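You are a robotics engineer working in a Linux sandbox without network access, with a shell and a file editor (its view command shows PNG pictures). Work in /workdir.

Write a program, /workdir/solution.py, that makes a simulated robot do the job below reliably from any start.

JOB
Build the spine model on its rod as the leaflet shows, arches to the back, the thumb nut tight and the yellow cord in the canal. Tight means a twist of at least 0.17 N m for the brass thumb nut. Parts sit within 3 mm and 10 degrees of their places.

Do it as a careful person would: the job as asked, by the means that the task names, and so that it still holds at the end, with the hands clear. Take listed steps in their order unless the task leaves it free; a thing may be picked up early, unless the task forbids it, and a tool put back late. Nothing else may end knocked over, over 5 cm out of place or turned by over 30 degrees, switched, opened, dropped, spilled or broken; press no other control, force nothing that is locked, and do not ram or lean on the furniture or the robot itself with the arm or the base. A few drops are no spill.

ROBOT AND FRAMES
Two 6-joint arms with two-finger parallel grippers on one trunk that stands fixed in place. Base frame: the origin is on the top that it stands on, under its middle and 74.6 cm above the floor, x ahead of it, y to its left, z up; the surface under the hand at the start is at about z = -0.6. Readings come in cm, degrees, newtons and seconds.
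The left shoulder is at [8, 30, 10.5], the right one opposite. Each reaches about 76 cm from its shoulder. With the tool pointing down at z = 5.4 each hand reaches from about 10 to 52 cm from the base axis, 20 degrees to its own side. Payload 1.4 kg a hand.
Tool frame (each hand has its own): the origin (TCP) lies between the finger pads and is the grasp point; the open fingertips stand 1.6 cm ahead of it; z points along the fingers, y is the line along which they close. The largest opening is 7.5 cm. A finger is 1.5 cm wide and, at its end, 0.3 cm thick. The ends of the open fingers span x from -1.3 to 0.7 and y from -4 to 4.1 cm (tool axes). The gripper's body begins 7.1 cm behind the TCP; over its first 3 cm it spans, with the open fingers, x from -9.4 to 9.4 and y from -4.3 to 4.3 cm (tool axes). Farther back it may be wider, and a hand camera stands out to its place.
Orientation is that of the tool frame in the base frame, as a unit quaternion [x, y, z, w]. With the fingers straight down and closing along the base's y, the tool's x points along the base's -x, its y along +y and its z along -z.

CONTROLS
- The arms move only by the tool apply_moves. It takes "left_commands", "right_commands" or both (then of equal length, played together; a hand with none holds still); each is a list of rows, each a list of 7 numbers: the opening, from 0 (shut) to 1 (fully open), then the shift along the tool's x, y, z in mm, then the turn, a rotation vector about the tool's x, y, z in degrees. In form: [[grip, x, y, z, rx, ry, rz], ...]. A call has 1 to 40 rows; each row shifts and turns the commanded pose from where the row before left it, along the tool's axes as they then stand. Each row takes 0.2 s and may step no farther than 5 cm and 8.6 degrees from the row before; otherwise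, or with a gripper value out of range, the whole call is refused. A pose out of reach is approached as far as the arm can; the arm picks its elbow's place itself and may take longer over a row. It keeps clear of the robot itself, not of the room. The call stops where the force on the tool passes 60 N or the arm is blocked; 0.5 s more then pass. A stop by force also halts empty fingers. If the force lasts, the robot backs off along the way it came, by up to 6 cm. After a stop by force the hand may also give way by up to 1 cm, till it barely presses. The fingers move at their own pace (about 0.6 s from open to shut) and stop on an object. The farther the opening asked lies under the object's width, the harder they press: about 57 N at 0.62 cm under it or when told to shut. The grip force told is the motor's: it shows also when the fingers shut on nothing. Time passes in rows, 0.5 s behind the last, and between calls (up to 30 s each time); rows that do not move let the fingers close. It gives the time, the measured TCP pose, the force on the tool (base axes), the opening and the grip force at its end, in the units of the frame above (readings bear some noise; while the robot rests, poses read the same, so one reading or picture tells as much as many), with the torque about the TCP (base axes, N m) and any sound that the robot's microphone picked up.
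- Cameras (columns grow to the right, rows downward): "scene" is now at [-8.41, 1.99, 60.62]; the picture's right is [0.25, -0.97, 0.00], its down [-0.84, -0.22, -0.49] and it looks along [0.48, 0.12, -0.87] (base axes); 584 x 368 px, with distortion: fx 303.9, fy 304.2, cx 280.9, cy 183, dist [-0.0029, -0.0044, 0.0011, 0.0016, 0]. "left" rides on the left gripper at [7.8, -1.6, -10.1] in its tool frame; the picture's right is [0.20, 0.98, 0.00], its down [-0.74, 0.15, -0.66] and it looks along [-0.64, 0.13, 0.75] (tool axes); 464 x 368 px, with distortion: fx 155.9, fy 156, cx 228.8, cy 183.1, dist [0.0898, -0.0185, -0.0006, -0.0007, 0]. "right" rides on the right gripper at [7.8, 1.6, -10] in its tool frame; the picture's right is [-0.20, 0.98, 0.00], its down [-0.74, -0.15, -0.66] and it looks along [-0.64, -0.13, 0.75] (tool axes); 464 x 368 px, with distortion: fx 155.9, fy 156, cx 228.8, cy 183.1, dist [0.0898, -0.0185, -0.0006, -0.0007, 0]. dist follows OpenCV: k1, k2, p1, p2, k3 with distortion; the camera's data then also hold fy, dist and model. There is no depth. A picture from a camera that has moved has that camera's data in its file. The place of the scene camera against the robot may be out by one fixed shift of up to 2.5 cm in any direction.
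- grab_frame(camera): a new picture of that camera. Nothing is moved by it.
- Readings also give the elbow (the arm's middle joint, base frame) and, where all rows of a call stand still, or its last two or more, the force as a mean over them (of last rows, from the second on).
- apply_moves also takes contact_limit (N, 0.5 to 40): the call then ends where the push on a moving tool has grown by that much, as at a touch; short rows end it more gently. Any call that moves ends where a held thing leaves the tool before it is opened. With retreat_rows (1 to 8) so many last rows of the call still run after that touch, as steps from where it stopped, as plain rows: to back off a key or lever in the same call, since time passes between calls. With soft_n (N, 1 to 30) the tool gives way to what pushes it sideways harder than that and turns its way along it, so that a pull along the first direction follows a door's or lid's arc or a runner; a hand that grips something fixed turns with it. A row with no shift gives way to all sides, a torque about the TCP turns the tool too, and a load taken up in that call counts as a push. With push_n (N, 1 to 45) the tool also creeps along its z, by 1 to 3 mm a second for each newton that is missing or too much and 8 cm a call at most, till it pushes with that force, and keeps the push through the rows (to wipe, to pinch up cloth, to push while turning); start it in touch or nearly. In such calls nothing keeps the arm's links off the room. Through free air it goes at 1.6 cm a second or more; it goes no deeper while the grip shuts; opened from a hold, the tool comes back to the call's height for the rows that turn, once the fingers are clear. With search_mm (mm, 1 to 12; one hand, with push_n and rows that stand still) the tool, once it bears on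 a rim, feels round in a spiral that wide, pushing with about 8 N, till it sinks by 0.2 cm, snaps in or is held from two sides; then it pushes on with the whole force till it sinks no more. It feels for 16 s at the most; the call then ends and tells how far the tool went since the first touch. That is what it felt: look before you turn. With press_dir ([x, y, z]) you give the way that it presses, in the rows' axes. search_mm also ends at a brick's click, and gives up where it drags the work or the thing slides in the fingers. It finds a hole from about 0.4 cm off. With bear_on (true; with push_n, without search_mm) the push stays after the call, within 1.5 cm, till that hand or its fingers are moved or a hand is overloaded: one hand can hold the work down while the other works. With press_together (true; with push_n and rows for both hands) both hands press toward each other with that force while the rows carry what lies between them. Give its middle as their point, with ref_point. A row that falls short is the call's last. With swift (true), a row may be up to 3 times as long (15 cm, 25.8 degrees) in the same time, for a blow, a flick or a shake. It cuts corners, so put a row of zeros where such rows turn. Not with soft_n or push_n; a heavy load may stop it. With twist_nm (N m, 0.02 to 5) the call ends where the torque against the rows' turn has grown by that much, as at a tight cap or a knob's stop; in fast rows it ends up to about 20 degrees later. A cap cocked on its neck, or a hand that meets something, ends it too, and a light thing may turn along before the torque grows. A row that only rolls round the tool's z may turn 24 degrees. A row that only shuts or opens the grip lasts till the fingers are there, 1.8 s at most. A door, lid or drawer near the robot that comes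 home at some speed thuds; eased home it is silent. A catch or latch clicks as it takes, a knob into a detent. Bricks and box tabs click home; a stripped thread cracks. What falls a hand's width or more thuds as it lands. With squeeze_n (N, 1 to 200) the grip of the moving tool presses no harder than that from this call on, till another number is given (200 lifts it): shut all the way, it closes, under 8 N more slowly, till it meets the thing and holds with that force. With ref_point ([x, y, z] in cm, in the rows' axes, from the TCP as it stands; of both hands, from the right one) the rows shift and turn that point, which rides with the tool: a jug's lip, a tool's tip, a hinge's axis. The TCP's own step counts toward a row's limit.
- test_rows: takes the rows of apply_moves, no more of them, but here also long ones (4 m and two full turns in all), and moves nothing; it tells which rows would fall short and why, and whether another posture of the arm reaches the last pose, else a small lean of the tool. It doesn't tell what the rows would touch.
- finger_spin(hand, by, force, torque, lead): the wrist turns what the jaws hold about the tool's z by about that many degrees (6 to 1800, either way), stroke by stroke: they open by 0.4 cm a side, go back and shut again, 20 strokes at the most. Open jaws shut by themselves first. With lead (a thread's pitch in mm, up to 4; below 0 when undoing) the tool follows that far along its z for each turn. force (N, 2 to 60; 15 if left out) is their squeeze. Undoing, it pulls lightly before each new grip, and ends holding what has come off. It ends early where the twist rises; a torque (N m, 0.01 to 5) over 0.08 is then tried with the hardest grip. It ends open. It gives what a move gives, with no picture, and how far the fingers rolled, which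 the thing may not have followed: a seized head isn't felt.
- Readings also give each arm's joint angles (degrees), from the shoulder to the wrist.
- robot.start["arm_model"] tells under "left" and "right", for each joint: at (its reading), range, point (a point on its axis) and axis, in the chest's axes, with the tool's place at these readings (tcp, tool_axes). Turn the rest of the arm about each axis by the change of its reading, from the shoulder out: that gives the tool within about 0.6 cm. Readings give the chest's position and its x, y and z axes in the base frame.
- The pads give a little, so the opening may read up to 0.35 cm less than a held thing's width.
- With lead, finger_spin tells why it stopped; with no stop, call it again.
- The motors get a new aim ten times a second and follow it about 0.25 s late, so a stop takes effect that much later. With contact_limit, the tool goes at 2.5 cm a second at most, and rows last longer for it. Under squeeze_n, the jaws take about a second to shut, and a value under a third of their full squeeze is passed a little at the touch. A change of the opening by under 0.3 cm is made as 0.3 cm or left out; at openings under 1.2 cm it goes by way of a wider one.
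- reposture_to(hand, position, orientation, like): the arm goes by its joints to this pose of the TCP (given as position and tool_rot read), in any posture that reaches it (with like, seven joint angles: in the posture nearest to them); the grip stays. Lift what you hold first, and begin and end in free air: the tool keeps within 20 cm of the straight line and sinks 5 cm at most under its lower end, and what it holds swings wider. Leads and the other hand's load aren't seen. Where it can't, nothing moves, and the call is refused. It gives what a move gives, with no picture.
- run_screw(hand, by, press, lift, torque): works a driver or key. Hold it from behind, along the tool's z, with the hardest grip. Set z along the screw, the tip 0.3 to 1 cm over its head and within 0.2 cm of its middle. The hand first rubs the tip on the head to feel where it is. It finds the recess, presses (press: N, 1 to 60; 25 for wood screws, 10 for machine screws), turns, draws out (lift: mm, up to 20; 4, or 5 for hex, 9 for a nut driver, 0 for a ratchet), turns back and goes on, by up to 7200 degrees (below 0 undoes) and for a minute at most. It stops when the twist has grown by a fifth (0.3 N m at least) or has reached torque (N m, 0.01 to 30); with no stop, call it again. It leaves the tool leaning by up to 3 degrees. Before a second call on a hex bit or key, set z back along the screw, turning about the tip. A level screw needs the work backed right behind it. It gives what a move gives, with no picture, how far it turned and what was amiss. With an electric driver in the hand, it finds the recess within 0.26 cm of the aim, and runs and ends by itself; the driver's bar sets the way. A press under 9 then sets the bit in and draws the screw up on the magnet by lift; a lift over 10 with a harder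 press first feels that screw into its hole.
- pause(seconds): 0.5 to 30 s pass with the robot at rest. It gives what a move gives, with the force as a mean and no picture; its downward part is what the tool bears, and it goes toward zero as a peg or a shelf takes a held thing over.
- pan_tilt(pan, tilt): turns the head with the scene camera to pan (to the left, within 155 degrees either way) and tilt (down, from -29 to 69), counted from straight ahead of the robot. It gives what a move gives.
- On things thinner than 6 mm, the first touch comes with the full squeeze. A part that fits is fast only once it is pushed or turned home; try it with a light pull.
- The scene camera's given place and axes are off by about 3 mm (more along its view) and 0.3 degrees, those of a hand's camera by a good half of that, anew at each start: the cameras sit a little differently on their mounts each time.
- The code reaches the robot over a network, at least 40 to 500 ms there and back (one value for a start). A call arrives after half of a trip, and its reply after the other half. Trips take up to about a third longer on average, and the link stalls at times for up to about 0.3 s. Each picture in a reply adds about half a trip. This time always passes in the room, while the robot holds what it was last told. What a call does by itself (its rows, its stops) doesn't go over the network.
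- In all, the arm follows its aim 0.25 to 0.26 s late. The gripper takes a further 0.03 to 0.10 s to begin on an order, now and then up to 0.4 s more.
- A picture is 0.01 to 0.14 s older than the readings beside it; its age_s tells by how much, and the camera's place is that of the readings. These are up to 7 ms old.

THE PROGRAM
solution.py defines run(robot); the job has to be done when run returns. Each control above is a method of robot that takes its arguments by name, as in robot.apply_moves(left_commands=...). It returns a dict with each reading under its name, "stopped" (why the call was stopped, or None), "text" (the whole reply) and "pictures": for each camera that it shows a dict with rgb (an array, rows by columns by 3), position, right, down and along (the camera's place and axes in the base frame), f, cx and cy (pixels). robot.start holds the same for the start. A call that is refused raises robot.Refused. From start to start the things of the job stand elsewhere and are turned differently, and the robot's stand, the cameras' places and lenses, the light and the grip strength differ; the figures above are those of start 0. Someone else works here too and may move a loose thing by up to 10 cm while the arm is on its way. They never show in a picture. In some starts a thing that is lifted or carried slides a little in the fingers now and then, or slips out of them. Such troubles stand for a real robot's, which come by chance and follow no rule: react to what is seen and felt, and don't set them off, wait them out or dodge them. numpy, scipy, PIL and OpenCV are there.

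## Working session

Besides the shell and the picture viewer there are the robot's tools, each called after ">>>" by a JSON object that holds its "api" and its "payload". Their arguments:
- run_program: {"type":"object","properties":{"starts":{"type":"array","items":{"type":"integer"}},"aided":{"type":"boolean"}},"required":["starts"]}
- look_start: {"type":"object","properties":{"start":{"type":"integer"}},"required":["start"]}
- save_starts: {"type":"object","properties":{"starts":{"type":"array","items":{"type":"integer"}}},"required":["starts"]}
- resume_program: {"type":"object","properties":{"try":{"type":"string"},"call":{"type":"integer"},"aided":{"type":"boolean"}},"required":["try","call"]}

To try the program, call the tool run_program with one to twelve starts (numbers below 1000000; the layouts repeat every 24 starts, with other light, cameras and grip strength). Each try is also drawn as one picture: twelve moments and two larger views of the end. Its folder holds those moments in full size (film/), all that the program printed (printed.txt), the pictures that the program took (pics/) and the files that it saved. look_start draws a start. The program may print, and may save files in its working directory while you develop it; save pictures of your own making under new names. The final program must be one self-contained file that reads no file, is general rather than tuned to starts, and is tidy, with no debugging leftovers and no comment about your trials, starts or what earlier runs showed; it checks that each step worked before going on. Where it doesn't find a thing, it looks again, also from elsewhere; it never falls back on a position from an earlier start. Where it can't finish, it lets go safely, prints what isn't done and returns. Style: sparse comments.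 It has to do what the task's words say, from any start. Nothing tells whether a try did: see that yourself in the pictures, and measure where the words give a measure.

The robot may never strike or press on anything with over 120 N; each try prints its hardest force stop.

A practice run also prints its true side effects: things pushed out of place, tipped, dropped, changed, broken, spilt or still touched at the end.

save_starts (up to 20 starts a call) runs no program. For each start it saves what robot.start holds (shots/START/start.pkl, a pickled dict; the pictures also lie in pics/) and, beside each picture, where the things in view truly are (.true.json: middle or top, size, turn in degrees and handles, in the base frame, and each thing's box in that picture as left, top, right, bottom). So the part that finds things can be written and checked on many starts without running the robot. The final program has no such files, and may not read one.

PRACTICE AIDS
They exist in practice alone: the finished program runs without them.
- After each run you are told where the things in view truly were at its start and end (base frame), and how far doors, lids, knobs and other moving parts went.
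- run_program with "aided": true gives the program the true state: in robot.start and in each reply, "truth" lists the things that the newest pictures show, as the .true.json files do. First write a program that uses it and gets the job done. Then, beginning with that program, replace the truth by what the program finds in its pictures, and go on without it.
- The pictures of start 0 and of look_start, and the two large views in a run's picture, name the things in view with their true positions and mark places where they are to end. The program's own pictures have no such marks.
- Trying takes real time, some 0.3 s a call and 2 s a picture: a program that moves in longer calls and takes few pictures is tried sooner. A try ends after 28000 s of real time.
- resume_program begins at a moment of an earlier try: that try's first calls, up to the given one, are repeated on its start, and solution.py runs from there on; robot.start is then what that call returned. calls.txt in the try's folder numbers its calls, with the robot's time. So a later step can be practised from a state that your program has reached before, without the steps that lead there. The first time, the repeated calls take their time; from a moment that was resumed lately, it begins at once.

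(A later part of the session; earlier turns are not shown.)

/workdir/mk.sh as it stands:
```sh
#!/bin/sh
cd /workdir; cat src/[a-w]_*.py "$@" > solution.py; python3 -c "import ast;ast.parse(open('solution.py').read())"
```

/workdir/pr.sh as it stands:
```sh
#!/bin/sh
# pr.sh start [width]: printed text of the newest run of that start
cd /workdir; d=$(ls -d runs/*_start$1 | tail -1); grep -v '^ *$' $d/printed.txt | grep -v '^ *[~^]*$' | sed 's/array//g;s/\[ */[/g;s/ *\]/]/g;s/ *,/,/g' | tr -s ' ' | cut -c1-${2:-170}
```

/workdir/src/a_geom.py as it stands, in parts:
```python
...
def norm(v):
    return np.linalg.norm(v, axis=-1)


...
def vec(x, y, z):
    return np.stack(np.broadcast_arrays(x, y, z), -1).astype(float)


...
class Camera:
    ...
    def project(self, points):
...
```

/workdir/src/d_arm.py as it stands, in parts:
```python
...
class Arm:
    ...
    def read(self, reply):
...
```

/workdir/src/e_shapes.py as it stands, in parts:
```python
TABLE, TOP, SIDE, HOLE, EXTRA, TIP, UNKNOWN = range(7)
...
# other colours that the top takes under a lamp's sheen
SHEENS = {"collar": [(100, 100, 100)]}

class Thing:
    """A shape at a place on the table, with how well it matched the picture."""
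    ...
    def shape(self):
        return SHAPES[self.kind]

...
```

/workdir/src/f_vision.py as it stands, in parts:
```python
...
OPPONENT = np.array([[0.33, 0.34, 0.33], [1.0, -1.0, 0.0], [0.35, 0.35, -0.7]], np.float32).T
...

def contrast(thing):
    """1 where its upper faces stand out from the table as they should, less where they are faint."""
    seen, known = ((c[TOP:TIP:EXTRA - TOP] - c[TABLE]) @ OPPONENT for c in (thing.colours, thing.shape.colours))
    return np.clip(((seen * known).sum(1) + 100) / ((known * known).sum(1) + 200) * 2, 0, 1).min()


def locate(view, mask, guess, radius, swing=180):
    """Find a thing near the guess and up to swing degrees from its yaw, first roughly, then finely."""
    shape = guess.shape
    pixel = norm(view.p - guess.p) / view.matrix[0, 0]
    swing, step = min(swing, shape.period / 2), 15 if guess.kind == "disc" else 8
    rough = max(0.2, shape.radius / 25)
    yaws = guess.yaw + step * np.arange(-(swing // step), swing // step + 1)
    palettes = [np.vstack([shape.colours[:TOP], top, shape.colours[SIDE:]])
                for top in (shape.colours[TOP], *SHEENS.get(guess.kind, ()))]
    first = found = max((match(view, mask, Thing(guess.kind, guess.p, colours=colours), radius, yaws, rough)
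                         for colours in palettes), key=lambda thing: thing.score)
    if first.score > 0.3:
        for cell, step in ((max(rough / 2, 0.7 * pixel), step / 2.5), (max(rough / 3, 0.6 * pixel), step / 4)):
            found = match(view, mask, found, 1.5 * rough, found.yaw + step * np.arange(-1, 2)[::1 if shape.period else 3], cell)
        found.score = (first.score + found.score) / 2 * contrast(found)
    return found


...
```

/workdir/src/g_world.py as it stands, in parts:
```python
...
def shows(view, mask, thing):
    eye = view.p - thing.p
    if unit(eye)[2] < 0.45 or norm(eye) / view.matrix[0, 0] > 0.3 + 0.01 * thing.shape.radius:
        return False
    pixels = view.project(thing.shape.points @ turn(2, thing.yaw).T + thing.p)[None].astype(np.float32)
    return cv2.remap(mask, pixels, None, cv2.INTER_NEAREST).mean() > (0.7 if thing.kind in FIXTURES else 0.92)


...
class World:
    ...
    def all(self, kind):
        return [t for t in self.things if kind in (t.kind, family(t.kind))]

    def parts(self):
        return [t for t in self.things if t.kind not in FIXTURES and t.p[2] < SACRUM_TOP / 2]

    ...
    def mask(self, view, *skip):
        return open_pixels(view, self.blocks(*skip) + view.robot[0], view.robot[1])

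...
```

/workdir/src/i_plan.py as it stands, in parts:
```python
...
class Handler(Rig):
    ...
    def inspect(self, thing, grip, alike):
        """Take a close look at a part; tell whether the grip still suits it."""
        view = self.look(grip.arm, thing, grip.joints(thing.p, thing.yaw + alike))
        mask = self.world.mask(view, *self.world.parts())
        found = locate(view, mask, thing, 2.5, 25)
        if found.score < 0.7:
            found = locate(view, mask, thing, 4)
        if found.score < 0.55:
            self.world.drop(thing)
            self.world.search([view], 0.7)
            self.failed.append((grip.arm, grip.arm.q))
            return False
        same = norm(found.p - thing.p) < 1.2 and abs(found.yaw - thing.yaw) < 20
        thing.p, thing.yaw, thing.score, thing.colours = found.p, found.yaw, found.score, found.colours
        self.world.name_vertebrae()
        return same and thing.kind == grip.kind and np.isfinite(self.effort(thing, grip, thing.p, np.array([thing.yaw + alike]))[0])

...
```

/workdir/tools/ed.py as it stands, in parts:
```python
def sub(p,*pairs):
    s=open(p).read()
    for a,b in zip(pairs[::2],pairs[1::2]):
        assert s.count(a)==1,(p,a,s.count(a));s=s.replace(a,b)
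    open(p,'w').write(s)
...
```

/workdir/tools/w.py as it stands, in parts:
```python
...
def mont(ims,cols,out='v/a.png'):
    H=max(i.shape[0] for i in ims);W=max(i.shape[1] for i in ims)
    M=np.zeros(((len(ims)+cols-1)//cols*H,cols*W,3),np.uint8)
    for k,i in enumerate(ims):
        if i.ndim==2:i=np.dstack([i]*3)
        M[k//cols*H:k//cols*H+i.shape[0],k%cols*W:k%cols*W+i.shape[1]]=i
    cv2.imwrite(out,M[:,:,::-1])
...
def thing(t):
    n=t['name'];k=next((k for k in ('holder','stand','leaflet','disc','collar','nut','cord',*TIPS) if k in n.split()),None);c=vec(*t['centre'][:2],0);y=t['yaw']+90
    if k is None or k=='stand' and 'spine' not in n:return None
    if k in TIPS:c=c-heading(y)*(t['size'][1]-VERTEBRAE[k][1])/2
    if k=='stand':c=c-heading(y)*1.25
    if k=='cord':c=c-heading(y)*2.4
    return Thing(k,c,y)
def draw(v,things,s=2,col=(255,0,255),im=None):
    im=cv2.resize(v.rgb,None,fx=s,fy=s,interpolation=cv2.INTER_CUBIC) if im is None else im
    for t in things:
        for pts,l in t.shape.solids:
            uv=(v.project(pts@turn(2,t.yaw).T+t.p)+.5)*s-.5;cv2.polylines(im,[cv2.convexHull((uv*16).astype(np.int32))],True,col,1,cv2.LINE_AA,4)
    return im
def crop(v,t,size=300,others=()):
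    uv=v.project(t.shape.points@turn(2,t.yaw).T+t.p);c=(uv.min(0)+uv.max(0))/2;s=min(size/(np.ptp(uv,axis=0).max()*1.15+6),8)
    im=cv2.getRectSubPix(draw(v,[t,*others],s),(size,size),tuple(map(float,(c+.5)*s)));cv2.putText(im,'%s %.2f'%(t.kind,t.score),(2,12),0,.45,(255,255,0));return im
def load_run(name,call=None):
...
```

```bash
cd /workdir && cat tools/w.py tools/ed.py && cat src/c_calib.py
```

```text
import sys,pickle,json,glob,os,time
for _f in sorted(glob.glob('/workdir/src/[a-w]_*.py')):exec(compile(open(_f).read(),_f,'exec'))
np.set_printoptions(suppress=True,precision=2,linewidth=170)
def mont(ims,cols,out='v/a.png'):
    H=max(i.shape[0] for i in ims);W=max(i.shape[1] for i in ims)
    M=np.zeros(((len(ims)+cols-1)//cols*H,cols*W,3),np.uint8)
    for k,i in enumerate(ims):
        if i.ndim==2:i=np.dstack([i]*3)
        M[k//cols*H:k//cols*H+i.shape[0],k%cols*W:k%cols*W+i.shape[1]]=i
    cv2.imwrite(out,M[:,:,::-1])
def warp(cam,P,img=None):
    uv=cam.project(P).astype(np.float32);return cv2.remap(cam.rgb if img is None else img,uv[...,0],uv[...,1],cv2.INTER_CUBIC)
def ld(f):return pickle.load(open(f,'rb'))
def thing(t):
    n=t['name'];k=next((k for k in ('holder','stand','leaflet','disc','collar','nut','cord',*TIPS) if k in n.split()),None);c=vec(*t['centre'][:2],0);y=t['yaw']+90
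    if k is None or k=='stand' and 'spine' not in n:return None
    if k in TIPS:c=c-heading(y)*(t['size'][1]-VERTEBRAE[k][1])/2
    if k=='stand':c=c-heading(y)*1.25
    if k=='cord':c=c-heading(y)*2.4
    return Thing(k,c,y)
def draw(v,things,s=2,col=(255,0,255),im=None):
    im=cv2.resize(v.rgb,None,fx=s,fy=s,interpolation=cv2.INTER_CUBIC) if im is None else im
    for t in things:
        for pts,l in t.shape.solids:
            uv=(v.project(pts@turn(2,t.yaw).T+t.p)+.5)*s-.5;cv2.polylines(im,[cv2.convexHull((uv*16).astype(np.int32))],True,col,1,cv2.LINE_AA,4)
    return im
def crop(v,t,size=300,others=()):
    uv=v.project(t.shape.points@turn(2,t.yaw).T+t.p);c=(uv.min(0)+uv.max(0))/2;s=min(size/(np.ptp(uv,axis=0).max()*1.15+6),8)
    im=cv2.getRectSubPix(draw(v,[t,*others],s),(size,size),tuple(map(float,(c+.5)*s)));cv2.putText(im,'%s %.2f'%(t.kind,t.score),(2,12),0,.45,(255,255,0));return im
def load_run(name,call=None):
    d=sorted(glob.glob(f'/workdir/runs/*{name}'))[-1];D=ld(d+'/D.pkl')
    ch={s:Chain(D['start'],s) for s in('left','right')};ch['scene']=Head()
    Ss=sorted(glob.glob(d+'/S*.pkl'),key=lambda f:int(os.path.basename(f)[1:-4]));S=ld(d+f'/S{call}.pkl' if call else Ss[0]) if Ss else None
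    if S:
        for k,c in zip(('left','right','scene'),S['cals']):ch[k].cal=c
    V=[]
    for p in D['pics']:
        v=View(dict(p['pic'],rgb=cv2.imdecode(p['pic']['rgb'],1)),ch[p['side']],p['q'],p['play'],p['opening']);v.t=p['t'];v.side=p['side']
        balls=np.vstack([np.c_[Body(ch[s],7.5).centres(q),Body(ch[s],7.5).radii] for s,q in zip(('left','right'),p['qs']) if s!=p['side']])
        v.robot=frame_blocks(ch['left'],12.0),balls*[1,1,1,1.25];V.append(v)
    W=World.__new__(World)
    if S:
        W.middle,W.yaw,W.refuted,W.things=S['middle'],S['yaw'],[],[]
        for t in S['things']:x=Thing.__new__(Thing);x.__dict__.update(t);W.things.append(x)
    return D,V,W,ch
def sub(p,*pairs):
    s=open(p).read()
    for a,b in zip(pairs[::2],pairs[1::2]):
        assert s.count(a)==1,(p,a,s.count(a));s=s.replace(a,b)
    open(p,'w').write(s)
def cut(p,a,b,new):
    s=open(p).read();i=s.index(a);j=s.index(b,i) if b else len(s);open(p,'w').write(s[:i]+new+s[j:])


class View(Camera):
    """A picture whose pose follows the calibration of the arm or head that took it."""

    def __init__(self, picture, owner, q=None, play=0.0, opening=0.0):
        super().__init__(picture)
        self.owner, self.q, self.play, self.opening = owner, q, play, opening
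        self.told = self.p, self.rot
        if q is not None:
            p, rot = owner.nominal(q)
            self.told = rot.T @ (self.p - p), rot.T @ self.rot
        self.update()

    def update(self):
        p, rot = view_poses([self], self.owner.cal)
        self.p, self.rot = p[0], rot[0]


class Head:
    """The scene camera's own error: a turn and a shift."""

    SPREAD = np.array([.3, .3, .3, 1.5, 1.5, 1.5, .2, .2, .4])

    def __init__(self):
        self.cal = np.zeros(len(self.SPREAD))


def view_poses(views, cal):
    told_p, told_rot = (np.array([v.told[k] for v in views]) for k in (0, 1))
    if views[0].q is None:
        return told_p + cal[3:6] + told_rot @ cal[6:9], told_rot @ from_rotvec(cal[:3])
    p, rot = views[0].owner.pose(np.array([v.q for v in views]), np.array([v.play for v in views]), cal)
    return p + apply(rot, told_p + cal[19:22]), rot @ told_rot @ from_rotvec(cal[16:19])


def gripper_free(view):
    mask = np.ones(view.rgb.shape[:2], np.uint8)
    if view.q is not None:
        p, rot = view.owner.pose(view.q, view.play)
        finger = np.array([(0.5, 0, 1.8), (-0.4, 0, 1.8), (0.5, 0.6, 1.8), (-1.2, 0, -6.5), (-0.8, 3.0, -4.2),
                           (-1.2, 3.0, -6.5), (-8, 0, -6.5)]) + [0, view.opening / 2 - 0.15, 0]
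        body = np.array(list(itertools.product((-9.4, -1.2), (-5.9, 5.9), (-5.6, -13))))
        for points in (finger, finger * [1, -1, 1], body):
            fill(mask, view.project(p + points @ rot.T), 0)
    return mask


def features(view):
    sift = cv2.SIFT_create(800, contrastThreshold=0.02, enable_precise_upscale=True)
    spots, codes = sift.detectAndCompute(cv2.cvtColor(view.rgb, cv2.COLOR_RGB2GRAY), gripper_free(view))
    if codes is None:
        return UP[None], np.zeros((1, 128))
    return view.rays([s.pt for s in spots]), np.sqrt(codes / codes.sum(1, keepdims=True))


def matches(first, second):
    likeness = first[1] @ second[1].T
    rows, best = np.arange(len(likeness)), likeness.argmax(1)
    top, mutual = likeness[rows, best], likeness.argmax(0)[best] == rows
    likeness[rows, best] = 0
    good = mutual & (1 - top < 0.55 * (1 - likeness.max(1)))
    return first[0][good], second[0][best[good]]


class Calibration:
    """Fits the errors of both arms and the head to what their cameras saw; the table becomes z = 0."""

    def __init__(self, owners):
        self.owners, self.views, self.found = owners, [], []
        self.pairs = np.zeros((0, 8))
        self.marks = np.zeros((0, 7))
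        self.mean = np.concatenate([np.eye(len(o.cal))[5] * 0.6 for o in owners])
        self.spread = np.concatenate([o.SPREAD for o in owners])
        self.adopt(self.mean)

    def split(self, x):
        return np.split(x, np.cumsum([len(o.cal) for o in self.owners])[:-1])

    def adopt(self, x):
        for owner, cal in zip(self.owners, self.split(x)):
            owner.cal = cal.copy()
        for view in self.views:
            view.update()

    def add(self, view):
        new = features(view)
        for i, (other, old) in enumerate(zip(self.views, self.found)):
            if view.rot[:, 2] @ other.rot[:, 2] < 0.4 or norm(view.p - other.p) < 1:
                continue
            a, b = matches(old, new)
            if len(a) < 16:
                continue
            fit = cv2.findEssentialMat(a[:, :2] / a[:, 2:], b[:, :2] / b[:, 2:], np.eye(3), cv2.RANSAC, 0.99, 0.005)[1]
            keep = np.flatnonzero(fit)
            if len(keep) >= 14:
                keep = keep[::len(keep) // 50 + 1]
                ends = np.tile([i, len(self.views)], (len(keep), 1))
                self.pairs = np.vstack([self.pairs, np.c_[ends, a[keep], b[keep]]])
        self.views.append(view)
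        self.found.append(new)

    def mark(self, sightings):
        """Take the tops of well seen parts, whose heights are known, as landmarks."""
        rows = []
        for name, seen in enumerate(sightings):
            for view, thing in seen:
                ray = thing.p + thing.shape.height * UP - view.p
                if thing.score > 0.65 and thing.kind in (*TIPS, "disc", "collar", "nut"):
                    rows.append([self.views.index(view), name, thing.shape.height, norm(ray), *unit(ray @ view.rot)])
        self.marks = np.reshape(rows, (-1, 7))

    def misfit(self, x):
        p, rot = np.zeros((len(self.views), 3)), np.zeros((len(self.views), 3, 3))
        for owner, cal in zip(self.owners, self.split(x)):
            own = [i for i, v in enumerate(self.views) if v.owner is owner]
            if own:
                p[own], rot[own] = view_poses([self.views[i] for i in own], cal)
        i, j = self.pairs[:, :2].T.astype(int)
        a, b = apply(rot[i], self.pairs[:, 2:5]), apply(rot[j], self.pairs[:, 5:8])
        across_a, across_b = np.cross(p[j] - p[i], a), np.cross(p[j] - p[i], b)
        pairs = np.sum(across_a * b, -1) / np.hypot(norm(across_a), norm(across_b))
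        i, name = self.marks[:, :2].T.astype(int)
        rays, distance = apply(rot[i], self.marks[:, 4:]), self.marks[:, 3]
        square = (np.eye(3) - rays[:, None] * rays[..., None]) / distance[:, None, None] ** 2
        eye = p[i] - self.marks[:, 2:3] * UP
        same = (name[:, None] == name).astype(float)
        place = np.linalg.solve(np.tensordot(same, square[:, :2, :2], 1), (same @ apply(square, eye))[:, :2, None])
        marks = apply(square, vec(*place[..., 0].T, 0) - eye) * distance[:, None]
        return pairs, marks

    def solve(self, slack=0.05):
        x = np.concatenate([o.cal for o in self.owners])
        for width in np.r_[np.geomspace(slack, 0.003, 9), 0.003, 0.003]:
            pairs, marks = self.misfit(x)
            error = np.append(pairs, marks)
            slope = np.array([np.append(*self.misfit(x + step)) - error for step in np.eye(len(x)) * 1e-3]) / 1e-3
            weight = np.r_[np.minimum(1, 60 * len(self.views) / (len(pairs) + 1)) / (1 + (pairs / width) ** 2),
                           np.repeat(2 / (1 + (norm(marks) / width / 2) ** 2), 3)] / 0.004 ** 2
            x = x - np.linalg.solve((slope * weight) @ slope.T + np.diag(self.spread ** -2.0),
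                                    (slope * weight) @ error + (x - self.mean) / self.spread ** 2)
        self.adopt(x)
        return np.median(np.append(abs(pairs), norm(marks)))
```

```bash
cd /workdir && cat > /tmp/t.py <<'P'
exec(open('tools/w.py').read())
D,V,W,ch=load_run('020_start35',459)
t=W.all('collar')[0];v=V[49]
m=W.mask(v,*W.parts())
f=locate(v,m,t,2.5,25);print(t.p,t.score,t.colours,f.p,f.score,contrast(f),f.colours)
ims=[crop(v,f,400)]
uv=v.project(f.p[None])[0];ims.append(cv2.resize(cv2.getRectSubPix(v.rgb,(50,50),tuple(map(float,uv))),(400,400),interpolation=cv2.INTER_CUBIC))
for i,w in enumerate(V):
    mm=W.mask(w,*W.parts())
    if shows(w,mm,t):
        g=locate(w,mm,t,2.5,25);print(i,w.side,round(g.score,2),round(contrast(g),2),g.colours[:3].round().astype(int).tolist())
mont(ims,2)
P
python3 /tmp/t.py
```

```text
[ 34.3  -39.82   0.  ] 0.8523099681102295 [[55.97 84.91 58.7 ]
 [60.75 61.82 59.56]
 [13.74 18.71 15.04]
 [16.19 14.53 14.86]] [ 34.48 -39.63   0.  ] 0.5156743323081886 0.8039116363026536 [[76.49 97.66 77.45]
 [89.   88.02 87.37]
 [15.   15.   15.  ]
 [18.13 20.19 16.95]]
10 right 0.22 0.26 [[113, 126, 113], [130, 128, 127], [5, 9, 6]]
17 right 0.85 1.0 [[48, 77, 51], [54, 54, 53], [12, 17, 14]]
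18 right 0.9 1.0 [[84, 112, 86], [88, 91, 86], [20, 26, 21]]
23 right 0.87 1.0 [[46, 70, 48], [41, 43, 41], [7, 10, 8]]
24 right 0.86 1.0 [[43, 69, 46], [46, 46, 45], [10, 13, 10]]
37 right 0.43 0.49 [[92, 108, 91], [103, 104, 101], [23, 27, 23]]
38 right 0.75 1.0 [[45, 69, 47], [51, 52, 51], [16, 22, 18]]
41 right 0.0 0.0 [[83, 93, 81], [117, 117, 115], [11, 13, 11]]
49 right 0.52 0.8 [[76, 98, 77], [89, 88, 87], [15, 15, 15]]
```

View /workdir/v/a.png

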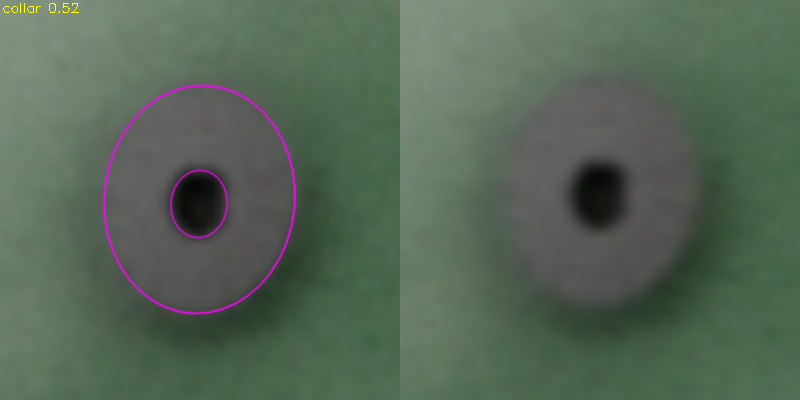

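```bash
cd /workdir && python3 - <<'P'
exec(open('tools/ed.py').read())
sub('src/f_vision.py','''def contrast(thing):
    """1 where its upper faces stand out from the table as they should, less where they are faint."""
    seen, known = ((c[TOP:TIP:EXTRA - TOP] - c[TABLE]) @ OPPONENT for c in (thing.colours, thing.shape.colours))
''','''def contrast(thing, palette):
    """1 where its upper faces stand out from the table as in the palette, less where they are faint."""
    seen, known = ((c[TOP:TIP:EXTRA - TOP] - c[TABLE]) @ OPPONENT for c in (thing.colours, palette))
''','''/ 2 * contrast(found)''','''/ 2 * max(contrast(found, palette) for palette in palettes)''')
sub('src/e_shapes.py','[(100, 100, 100)]','[(92, 92, 92)]')
sub('src/i_plan.py','''        if found.score < 0.55:
''','''        if found.score < (0.45 if norm(found.p - thing.p) < 0.6 else 0.55):
''')
P
python3 /tmp/t.py; ./mk.sh dbg.py
```

```text
Traceback (most recent call last):
  File "/tmp/t.py", line 5, in <module>
    f=locate(v,m,t,2.5,25);print(t.p,t.score,t.colours,f.p,f.score,contrast(f),f.colours)
                                                                   ~~~~~~~~^^^
TypeError: contrast() missing 1 required positional argument: 'palette'
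```

```bash
cd /workdir && sed -i 's/contrast(f),//;s/round(contrast(g),2),//' /tmp/t.py && python3 /tmp/t.py | tail -9; cat tools/mock.py
```

```text
10 right 0.86 [[113, 126, 113], [130, 128, 127], [5, 9, 6]]
17 right 0.85 [[48, 77, 51], [54, 54, 53], [12, 17, 14]]
18 right 0.91 [[84, 112, 86], [88, 90, 86], [20, 26, 21]]
23 right 0.87 [[46, 70, 48], [41, 43, 41], [7, 10, 8]]
24 right 0.86 [[43, 69, 46], [46, 46, 45], [10, 13, 10]]
37 right 0.88 [[92, 108, 91], [103, 104, 101], [23, 27, 23]]
38 right 0.76 [[45, 69, 47], [51, 52, 51], [16, 22, 18]]
41 right 0.74 [[83, 93, 81], [117, 117, 115], [11, 13, 11]]
49 right 0.64 [[76, 98, 77], [89, 88, 87], [15, 15, 15]]
import sys;sys.path.insert(0,'tools')
import w;from w import *
class Mock:
    class Refused(Exception):pass
    def __init__(s,st):
        s.start=st;s.ch={k:Chain(st,k) for k in('left','right')};s.d=dict(st);s.d['text']='';s.q={k:np.array(st[k+'_joint angles'],float)[JOINTS] for k in s.ch};s.P={k:s.ch[k].nominal(s.q[k]) for k in s.ch};s.calls=0;s.width=0;s.tw=0
    def out(s,k):
        a=s.ch[k].nominal_joints(*s.P[k]);q=s.q[k]=np.clip(s.q[k],a-Arm.FRICTION,a+Arm.FRICTION);s.d[k+'_joint angles']=np.insert(q,2,0);s.d[k+'_position']=s.ch[k].nominal(q)[0];return dict(s.d)
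    def apply_moves(s,**kw):
        for k in s.ch:
            for r in kw.get(k+'_commands',[]):
                assert norm(r[1:4])<50 and norm(r[4:])<8.6 and 0<=r[0]<=1,r
                p,R=s.P[k];s.P[k]=p+R@r[1:4]/10,R@from_rotvec(r[4:]);s.d[k+'_opening']=r[0]*7.5 or s.width;s.d['clock']+=.2;s.out(k)
        s.d['clock']+=.8;s.calls+=1;s.tw+='twist_nm' in kw;return dict(s.d,stopped='the torque grew' if 'twist_nm' in kw and s.tw>=10 else None)
    def reposture_to(s,hand,position,orientation):s.P[hand]=np.array(position),Rotation.from_quat(orientation).as_matrix();s.d['clock']+=.8;s.calls+=1;return s.out(hand)
    def pan_tilt(s,pan,tilt):return dict(s.d)
    def grab_frame(s,camera):return s.start
def same(view,mask,t,*a):return Thing(t.kind,t.p,t.yaw,.9,t.shape.colours)
w.locate=same;w.rod_place=lambda v,p,*a:(LOG.append(f'rod{len(v)}'),p)[1];World.search=World.review=World.name_vertebrae=lambda *a:[]
LOG=[]
class B(Builder):
    def survey(s):
        for a in s.arms:s.fold(a)
        W=s.world=World.__new__(World);W.middle,W.yaw,T=s.layout;W.things=[Thing(*t) for t in T];W.refuted=[]
        for k in W.missing():
            if k not in FIXTURES:
                k=next(c for c in TIPS if not W.all(c)) if k=='vertebra' else k;s.builder=s.arms[0];t=Thing(k,vec(20,-10,0));sp,c=s.free_spots(t);t.p=sp[c[:,0].argmin(),0];W.things.append(t)
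        return []
    def calibrate(s,*a):return 0
    def explore(s,k):pass
    def pick(s,t,g):s.robot.width=g.width;LOG.append(f'{t.kind[:2]}{g.arm.side[0].upper()}{g.tilt}'+('*%.0f'%g.cost)*int(g.cost>abs(g.tilt)/40+.1) if (g.twist,g.tilt) not in((0,50),(0,55)) or g.arm is not s.builder else '.');super().pick(t,g)
    def recover(s):raise RuntimeError
def one(n,layout=None):
    m=Mock(ld(f'shots/{n%24}/start.pkl'));job=B(m);job.layout=layout or ld('v/layouts.pkl')[n];LOG.clear();t0=time.time()
    try:
        job.prepare()
        for k in ORDER:
            try:job.mount(k)
            except Trouble as e:
                LOG.append(f'<<{k}: {e}>>');job.held=None;job.world.things=[t for t in job.world.things if t.kind!=k or k=='disc'];job.world.things.append(Thing(k,job.stand.p+job.top*UP,job.stand.yaw));job.top+=SHAPES[k].height
        m.width=2.3;job.tighten();job.lay_cord();job.park(job.builder)
    except Trouble as e:LOG.append(f'<<{e}>>')
    print(n,job.builder.side[0],round(m.d['clock']),m.calls,round(time.time()-t0),' '.join(LOG).replace(' .','.'),flush=True);return job
if __name__=='__main__':
    for n in map(int,sys.argv[1:]):one(n)
```

>>> {"api": "run_program", "payload": {"starts": [49,55], "aided": true}}

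```text
start 49: the program ran to its end; ended at 1430 s after 729 calls; force stops 0; side effects: none; picture: runs/027_start49/film.png
truly, at the start (base frame, cm): spinal disc middle [52.7, -10.1, -0.5], turned 99.0 degrees; red tipped vertebra middle [39.9, 24.0, 0.3], turned -81.0 degrees; spinal disc middle [25.5, -21.4, -0.5], turned -128.0 degrees; orange tipped vertebra middle [17.3, -1.0, 0.3], turned -101.0 degrees; spinal disc middle [46.0, -27.2, -0.5], turned -111.0 degrees; yellow tipped vertebra middle [29.5, 42.5, 0.3], turned 102.0 degrees; spinal disc middle [51.6, -19.6, -0.5], turned 35.0 degrees; green tipped vertebra middle [41.4, 11.8, 0.3], turned 47.0 degrees; spinal disc middle [13.4, -20.1, -0.5], turned 13.0 degrees; blue tipped vertebra middle [12.7, 16.9, 0.3], turned -145.0 degrees; spinal disc middle [55.2, -26.0, -0.5], turned 176.0 degrees; purple tipped vertebra middle [25.3, 14.5, 0.2], turned -57.0 degrees; black collar middle [31.3, -39.3, -0.5], turned 46.0 degrees; spinal cord model middle [46.5, -36.0, -0.1], turned 113.0 degrees; brass thumb nut middle [37.1, -34.7, -0.2], turned 160.0 degrees; leaflet middle [59.2, 24.3, 12.3], turned -77.0 degrees
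truly, at the end (base frame, cm): spinal disc middle [38.0, -6.8, 8.3], turned 97.0 degrees; red tipped vertebra middle [40.6, -6.4, 6.7], turned -82.0 degrees; spinal disc middle [37.9, -6.8, 14.9], turned -83.0 degrees; orange tipped vertebra middle [40.7, -6.5, 10.0], turned -83.0 degrees; yellow tipped vertebra middle [40.7, -6.5, 13.3], turned -83.0 degrees; spinal disc middle [37.9, -6.8, 21.2], turned 97.0 degrees; green tipped vertebra middle [40.7, -6.5, 16.5], turned -84.0 degrees; spinal disc middle [38.0, -6.8, 18.1], turned 98.0 degrees; blue tipped vertebra middle [40.7, -6.4, 19.7], turned -83.0 degrees; spinal disc middle [38.0, -6.8, 11.6], turned -83.0 degrees; purple tipped vertebra middle [40.8, -6.4, 22.7], turned -83.0 degrees; black collar middle [37.9, -6.8, 24.3], turned 83.0 degrees; spinal cord model middle [40.0, -6.6, 23.7], turned 69.0 degrees; brass thumb nut middle [38.0, -6.8, 25.4], turned 155.0 degrees

start 55: the program ran to its end; ended at 506 s after 285 calls; force stops 0; side effects: none; picture: runs/027_start55/film.png
truly, at the start (base frame, cm): spinal disc middle [34.3, -65.4, -0.5], turned 158.0 degrees; red tipped vertebra middle [37.9, 10.4, 0.4], turned -162.0 degrees; spinal disc middle [24.6, -65.9, -0.5], turned 98.0 degrees; orange tipped vertebra middle [20.5, -15.9, 0.4], turned 145.0 degrees; spinal disc middle [30.8, -35.3, -0.5], turned -142.0 degrees; yellow tipped vertebra middle [14.2, 16.3, 0.4], turned -93.0 degrees; spinal disc middle [42.1, -57.9, -0.5], turned 150.0 degrees; green tipped vertebra middle [38.9, -3.6, 0.3], turned 91.0 degrees; spinal disc middle [60.9, -30.2, -0.5], turned 7.0 degrees; blue tipped vertebra middle [25.7, 26.2, 0.3], turned -4.0 degrees; purple tipped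 vertebra middle [28.4, 5.8, 0.2], turned -175.0 degrees; spinal cord model middle [41.2, -35.7, -0.1], turned 75.0 degrees; brass thumb nut middle [58.9, -23.9, -0.2], turned 75.0 degrees; spine stand middle [38.6, -18.5, 12.8], turned -84.0 degrees; cord holder middle [51.1, -56.4, 3.0], turned -84.0 degrees; leaflet middle [60.6, 3.6, 12.4], turned -78.0 degrees
truly, at the end (base frame, cm): spinal disc middle [34.3, -65.4, -0.5], turned 158.0 degrees; red tipped vertebra middle [40.1, -18.3, 6.8], turned -84.0 degrees; spinal disc middle [24.6, -65.9, -0.5], turned 98.0 degrees; orange tipped vertebra middle [40.2, -18.4, 10.0], turned -84.0 degrees; spinal disc middle [37.4, -18.6, 5.1], turned -83.0 degrees; yellow tipped vertebra middle [16.3, 6.0, 0.4], turned -29.0 degrees; spinal disc middle [37.5, -18.6, 11.7], turned -83.0 degrees; green tipped vertebra middle [38.9, -3.6, 0.3], turned 91.0 degrees; spinal disc middle [37.4, -18.7, 8.4], turned -84.0 degrees; blue tipped vertebra middle [25.7, 26.2, 0.3], turned -4.0 degrees; spinal disc middle [70.1, -48.3, -0.5], turned -82.0 degrees; purple tipped vertebra middle [28.4, 5.8, 0.2], turned -175.0 degrees; black collar middle [60.6, -58.3, -0.4], turned -167.0 degrees; spinal cord model middle [41.2, -35.7, -0.1], turned 75.0 degrees; brass thumb nut middle [58.9, -23.9, -0.2], turned 75.0 degrees
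```

```bash
cd /workdir; ./pr.sh 55 150 | tail -42; echo; ./pr.sh 49 190 | grep -v 'look\|pick\|put\|hover\|==' | tail -62 | cut -c1-190
```

```text
336 hover 2 at [-0.07 0.04 27.6] err [0.02 -0.06 0.1] bias [0.16 -0.15 0.29]
337 in [-0.01 0.06 26.55]
344 seat [0.07 -0.03 9.67] 9.71 [-0.7, 0.0, 0.8]
346 == mount disc call 200
354 look 49 disc True [40.8 -57.73] [0.09 0.17] 59.23 0.94 (([42.1, -57.9, -0.5]), 150.0, 0)
360 pick disc right 0 -20 open 4.32 off [0.05 0. -0.]
368 put [31. -45.5] 330.0
372 look 50 disc True [31.21 -45.46] [0.31 0.02] 330.11 0.9 (([32.4, -45.6, -0.5]), -119.0, 0)
381 pick disc right 0 50 open 4.3 off [-0.01 0. -0.01]
384 stand [-0.17 0.27] -0.18 0.76
388 hover 3 at [-0.03 -0.1 27.69] err [-0.02 0.08 0.01] bias [-0.01 0.11 0.08]
389 in [0. -0.09 26.53]
395 seat [0.16 0.01 12.36] 12.23 [-0.4, -0.1, 2.1]
397 == mount yellow call 233
407 look 53 yellow True [10.01 16.54] [-0.22 0.05] -3.66 0.71 (([14.2, 16.3, 0.4]), -93.0, 0)
413 pick yellow left 0 -20 open 0.83 off [-0.02 -0. -0.2]
420 put [13.5 3.5] 60.0
431 look 54 yellow False [13.59 3.44] [0. 0.] 60.0 0.71 (([16.3, 6., 0.4]), -29.0, 0)
431 explore ['vertebra']
491 explored sta(36,-19)0.79 lea(60,4)0.88 hol(50,-56)0.74 gre(40,-3)0.82 pur(27,9)0.77 blu(24,23)0.74 dis(24,-68)0.94 dis(35,-67)0.93 dis(71,-51)0.78
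Trying again: the yellow is not in sight
502 == mount yellow call 279
502 explore []
506 explored sta(36,-19)0.79 lea(60,4)0.88 hol(50,-56)0.74 gre(40,-3)0.82 pur(27,9)0.77 blu(24,23)0.74 dis(24,-68)0.94 dis(35,-67)0.93 dis(71,-51)0.78
Trying again: the yellow is not in sight
506 == mount yellow call 281
506 explore []
506 explored sta(36,-19)0.79 lea(60,4)0.88 hol(50,-56)0.74 gre(40,-3)0.82 pur(27,9)0.77 blu(24,23)0.74 dis(24,-68)0.94 dis(35,-67)0.93 dis(71,-51)0.78
Trying again: the yellow is not in sight
506 == mount yellow call 282
506 explore []
506 explored sta(36,-19)0.79 lea(60,4)0.88 hol(50,-56)0.74 gre(40,-3)0.82 pur(27,9)0.77 blu(24,23)0.74 dis(24,-68)0.94 dis(35,-67)0.93 dis(71,-51)0.78
Trying again: the yellow is not in sight
506 == mount yellow call 283
506 explore []
506 explored sta(36,-19)0.79 lea(60,4)0.88 hol(50,-56)0.74 gre(40,-3)0.82 pur(27,9)0.77 blu(24,23)0.74 dis(24,-68)0.94 dis(35,-67)0.93 dis(71,-51)0.78
Trying again: the yellow is not in sight
506 == mount yellow call 284
506 explore []
506 explored sta(36,-19)0.79 lea(60,4)0.88 hol(50,-56)0.74 gre(40,-3)0.82 pur(27,9)0.77 blu(24,23)0.74 dis(24,-68)0.94 dis(35,-67)0.93 dis(71,-51)0.78
Stopped because the yellow is not in sight. Not done: mounting the yellow, mounting the disc, mounting the green, mounting the disc, mounting the blue
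506 end 70.36

19 survey sta(38,-6)0.90 lea(60,26)0.97 hol(56,-42)0.72 gre(44,11)0.85 ora(15,0)0.83 yel(32,44)0.82 red(38,25)0.80 pur(23,14)0.76 blu(11,20)0.71 cor(50,-34)0.67 dis(26,-21)0.93 dis(14,-19)0.
89 cal 0.11 493 60 0.04 -0.15
111 cal 0.15 906 76 0.12 -0.16
111 rod [38.74 -6.97 0.] [0.25 -0.36 0.]
111 prepared right [38.74 -6.97 0.] 12.01 sta(39,-7)0.85 lea(60,24)0.95 hol(56,-43)0.80 gre(44,10)0.82 ora(15,-0)0.85 yel(32,43)0.87 red(38,23)0.82 pur(23,13)0.85 blu(12,19)0.80 cor(49,-35)0
216 stand [-0.32 0.16] 0.08 0.9
224 in [-0.05 -0.01 26.45]
234 seat [-0.03 0.09 5.84] 5.6 [-1.6, -3.2, 1.5]
292 stand [-0.35 0.18] 0.02 0.88
301 in [0.02 0. 26.6]
309 seat [0.29 -0.05 6.64] 6.38 [0.1, 0.0, 1.2]
334 stand [-0.35 0.17] -0.06 0.85
342 in [-0.09 -0.09 26.56]
350 seat [-0.06 -0.05 9.1] 8.93 [-0.4, -2.0, 2.7]
396 stand [-0.35 0.17] -0.05 0.85
408 in [0.09 -0.1 26.53]
416 seat [0.16 -0.12 9.88] 9.71 [-0.5, 0.1, 1.0]
440 stand [-0.35 0.17] -0.07 0.85
452 in [-0.11 -0.1 26.45]
458 seat [-0.11 -0.01 12.32] 12.23 [-0.2, -1.2, 2.3]
518 stand [-0.35 0.18] -0.06 0.85
526 in [0.01 -0.09 26.49]
532 seat [0.07 -0.2 13.25] 13.01 [0.4, 1.4, 1.7]
555 stand [-0.35 0.18] -0.09 0.85
563 in [0.01 -0.19 26.45]
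568 seat [0. -0.08 15.6] 15.47 [0.0, 1.6, 3.7]
627 stand [-0.35 0.18] -0.1 0.85
639 in [0.06 -0.25 26.49]
644 seat [0.13 -0.16 16.19] 16.25 [0.0, 2.2, 1.8]
694 stand [-0.35 0.18] -0.09 0.85
701 in [-0.09 -0.11 26.25]
705 seat [-0.01 -0.2 18.52] 18.65 [1.8, 2.7, 3.3]
764 stand [-0.35 0.18] -0.09 0.85
772 in [0.05 -0.02 25.94]
775 seat [0.09 -0.14 19.38] 19.43 [2.3, 4.1, 1.6]
801 stand [-0.35 0.18] -0.13 0.85
809 in [-0.04 -0.07 26.4]
812 seat [-0.02 -0.13 21.88] 21.78 [1.4, 2.0, 2.4]
836 stand [-0.35 0.18] -0.09 0.85
852 in [0.28 0.02 26.53]
855 seat [0.24 -0.09 22.41] 22.56 [1.6, 1.6, 1.4]
881 stand [-0.35 0.18] -0.1 0.85
971 in [-0.02 -0.23 25.97]
972 seat [0.03 -0.25 24.79] 24.76 [1.6, 1.6, 3.5]
997 stand [-0.35 0.18] -0.09 0.85
1007 in [-0.02 -0.19 26.34]
1008 seat [0.01 -0.23 26.34] 25.66 [1.4, 2.6, 0.8]
1271 !! 620 stopped in row 3 (right hand): the torque grew by the amount asked; the commanded pose is now the measured one ['stopped in row 3 (right hand): the torque grew by the amount aske
1320 snug 0.25
1326 !! 661 stopped in row 2 (right hand): the torque grew by the amount asked; the commanded pose is now the measured one ['stopped in row 2 (right hand): the torque grew by the amount aske
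1354 snug 0.38
1356 stand [-0.63 0.2] -4.36 0.83
1369 rod [38.4 -7.03 0.] [-0.34 -0.06 0.]
1426 final ('purple ti', [40.8, -6.4, 22.7], -83.0, 0) ('spinal co', [40.0, -6.5, 23.7], 72.0, 1) ('brass thu', [38.0, -6.8, 25.4], 155.0, 0)
The model is built.
1430 end 40.25
```

```bash
cd /workdir && ./pr.sh 55 600 | grep -m2 'explored\|prepared'; cat > /tmp/t.py <<'P'
exec(open('tools/w.py').read())
D,V,W,ch=load_run('027_start55',233)
t=W.all('yellow')[0];v=V[53]
m=W.mask(v,*W.parts());f=locate(v,m,t,2.5,25);print(f.p,f.yaw,f.score)
ims=[draw(v,[f],1.5)]
t.p=vec(13.59,3.44,0);t.yaw=60;v=V[54]
m=W.mask(v,*W.parts());f=locate(v,m,t,2.5,25);print(f.p,f.yaw,f.score)
v.rgb=(v.rgb*(0.6+0.4*m[...,None])).astype(np.uint8)
ims+=[draw(v,[f],1.5)]
mont(ims,2)
P
python3 /tmp/t.py
```

```text
140 explored sta(36,-19)0.79 lea(60,4)0.88 hol(50,-56)0.74 gre(40,-3)0.82 red(36,13)0.80 pur(27,9)0.77 ora(21,-14)0.80 blu(24,23)0.74 yel(10,16)0.77 dis(24,-68)0.94 dis(41,-58)0.93 dis(35,-67)0.93 dis(71,-51)0.78 dis(29,-35)0.83 nut(58,-24)0.86 dis(60,-30)0.84 col(59,-58)0.92 cor(42,-36)0.63 missing []
140 prepared right [36.05 -18.56 0.] 6.35 sta(36,-19)0.79 lea(60,4)0.88 hol(50,-56)0.74 gre(40,-3)0.82 red(36,13)0.80 pur(27,9)0.77 ora(21,-14)0.80 blu(24,23)0.74 yel(10,16)0.77 dis(24,-68)0.94 dis(41,-58)0.93 dis(35,-67)0.93 dis(71,-51)0.78 dis(29,-35)0.83 nut(58,-24)0.86 dis(60,-30)0.84 col(59,-58)0.92 cor(42,-36)0.63 missing []
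[10.01 16.54  0.  ] -3.661737539374056 0.7102193832397461
[13.35  3.85  0.  ] 60.60086648985744 0.3870752993412561
```

View /workdir/v/a.png

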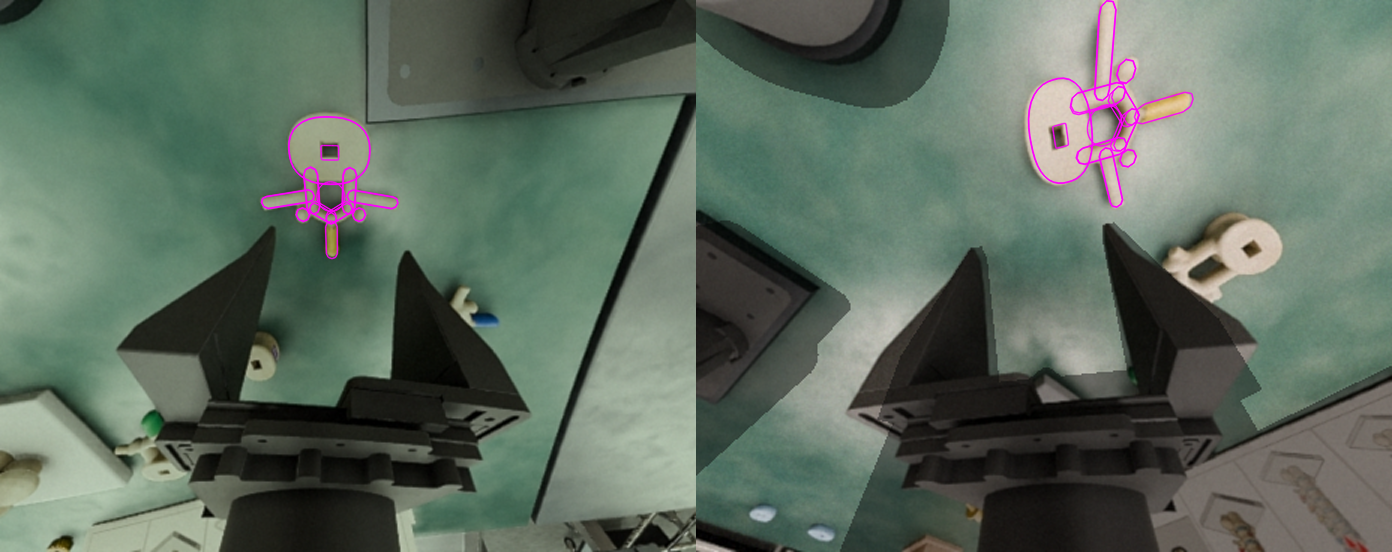

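```bash
cd /workdir && ./pr.sh 55 600 | grep '^491 explored'; ./pr.sh 55 130 | grep look | cut -c1-100; cat > /tmp/t.py <<'P'
exec(open('tools/w.py').read())
D,V,W,ch=load_run('027_start55',279)
for t in W.all('vertebra'):print(t.kind,t.p,round(t.yaw),round(t.score,2),t.colours[[0,1,5]].round().astype(int).tolist())
t=Thing('vertebra',vec(13.35,3.85,0),60)
for i in range(54,66):
    v=V[i];m=W.mask(v,*W.parts())
    if shows(v,m,t):f=locate(v,m,t,2.5);print(i,v.side,f.p,round(f.score,2),f.colours[[0,1,5]].round().astype(int).tolist())
P
python3 /tmp/t.py
```

```text
491 explored sta(36,-19)0.79 lea(60,4)0.88 hol(50,-56)0.74 gre(40,-3)0.82 pur(27,9)0.77 blu(24,23)0.74 dis(24,-68)0.94 dis(35,-67)0.93 dis(71,-51)0.78 nut(58,-24)0.86 col(59,-58)0.92 cor(42,-36)0.63 dis(36,-19)0.88 red(36,-19)0.65 dis(36,-19)0.95 yel(36,-19)0.72 dis(36,-19)0.90 ora(14,4)0.77 missing []
147 look 34 disc True [59.49 -30.25] [-0.15 -0.35] -84.37 0.88 (([60.9, -30.2, -0.5]), 7.0, 0)
164 look 35 disc True [29.44 -34.98] [0. 0.02] -52.69 0.88 (([30.8, -35.3, -0.5]), -142.0, 0)
199 look 38 red True [35.9 13.1] [0.25 0.12] -72.71 0.77 (([37.9, 10.4, 0.4]), -162.0, 0)
224 look 39 red True [37.94 7.5] [-0.11 0.6] 44.56 0.65 (([41.1, 8.8, 0.4]), -45.0, 0)
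257 look 42 disc True [34.29 -42.19] [-0.18 -0.29] 165.73 0.95 (([35.7, -42., -0.5]), -104.0, 0)
294 look 45 orange True [20.89 -13.49] [0.24 0.17] -125.07 0.81 (([20.5, -15.9, 0.4]), 145.0, 0)
321 look 46 orange True [20.39 -6.6] [-0.11 0.45] 30.26 0.72 (([24.1, -5.6, 0.4]), -59.0, 0)
354 look 49 disc True [40.8 -57.73] [0.09 0.17] 59.23 0.94 (([42.1, -57.9, -0.5]), 150.0, 0)
372 look 50 disc True [31.21 -45.46] [0.31 0.02] 330.11 0.9 (([32.4, -45.6, -0.5]), -119.0, 0)
407 look 53 yellow True [10.01 16.54] [-0.22 0.05] -3.66 0.71 (([14.2, 16.3, 0.4]), -93.0, 0)
431 look 54 yellow False [13.59 3.44] [0. 0.] 60.0 0.71 (([16.3, 6., 0.4]), -29.0, 0)
green [40.23 -3.32  0.  ] 182 0.82 [[88, 107, 93], [207, 201, 188], [76, 132, 89]]
purple [26.72  8.64  0.  ] -84 0.77 [[99, 116, 104], [207, 198, 184], [113, 95, 131]]
blue [24.08 23.47  0.  ] 85 0.74 [[102, 119, 112], [205, 197, 193], [77, 110, 149]]
red [ 36.05 -18.56   6.38] 6 0.65 [[165, 167, 154], [221, 205, 188], [213, 109, 86]]
yellow [ 36.05 -18.56   9.71] 6 0.72 [[135, 147, 132], [221, 205, 188], [222, 161, 117]]
orange [13.78  3.91  0.  ] 61 0.77 [[73, 109, 85], [214, 224, 187], [146, 113, 75]]
54 right [13.29  3.75  0.  ] 0.3 [[167, 168, 156], [216, 200, 185], [212, 184, 128]]
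55 scene [13.59  3.74  0.  ] 0.76 [[137, 143, 142], [218, 204, 209], [197, 172, 129]]
65 right [13.8   3.47  0.  ] 0.6 [[135, 141, 125], [211, 195, 177], [-57, -54, -77]]
```

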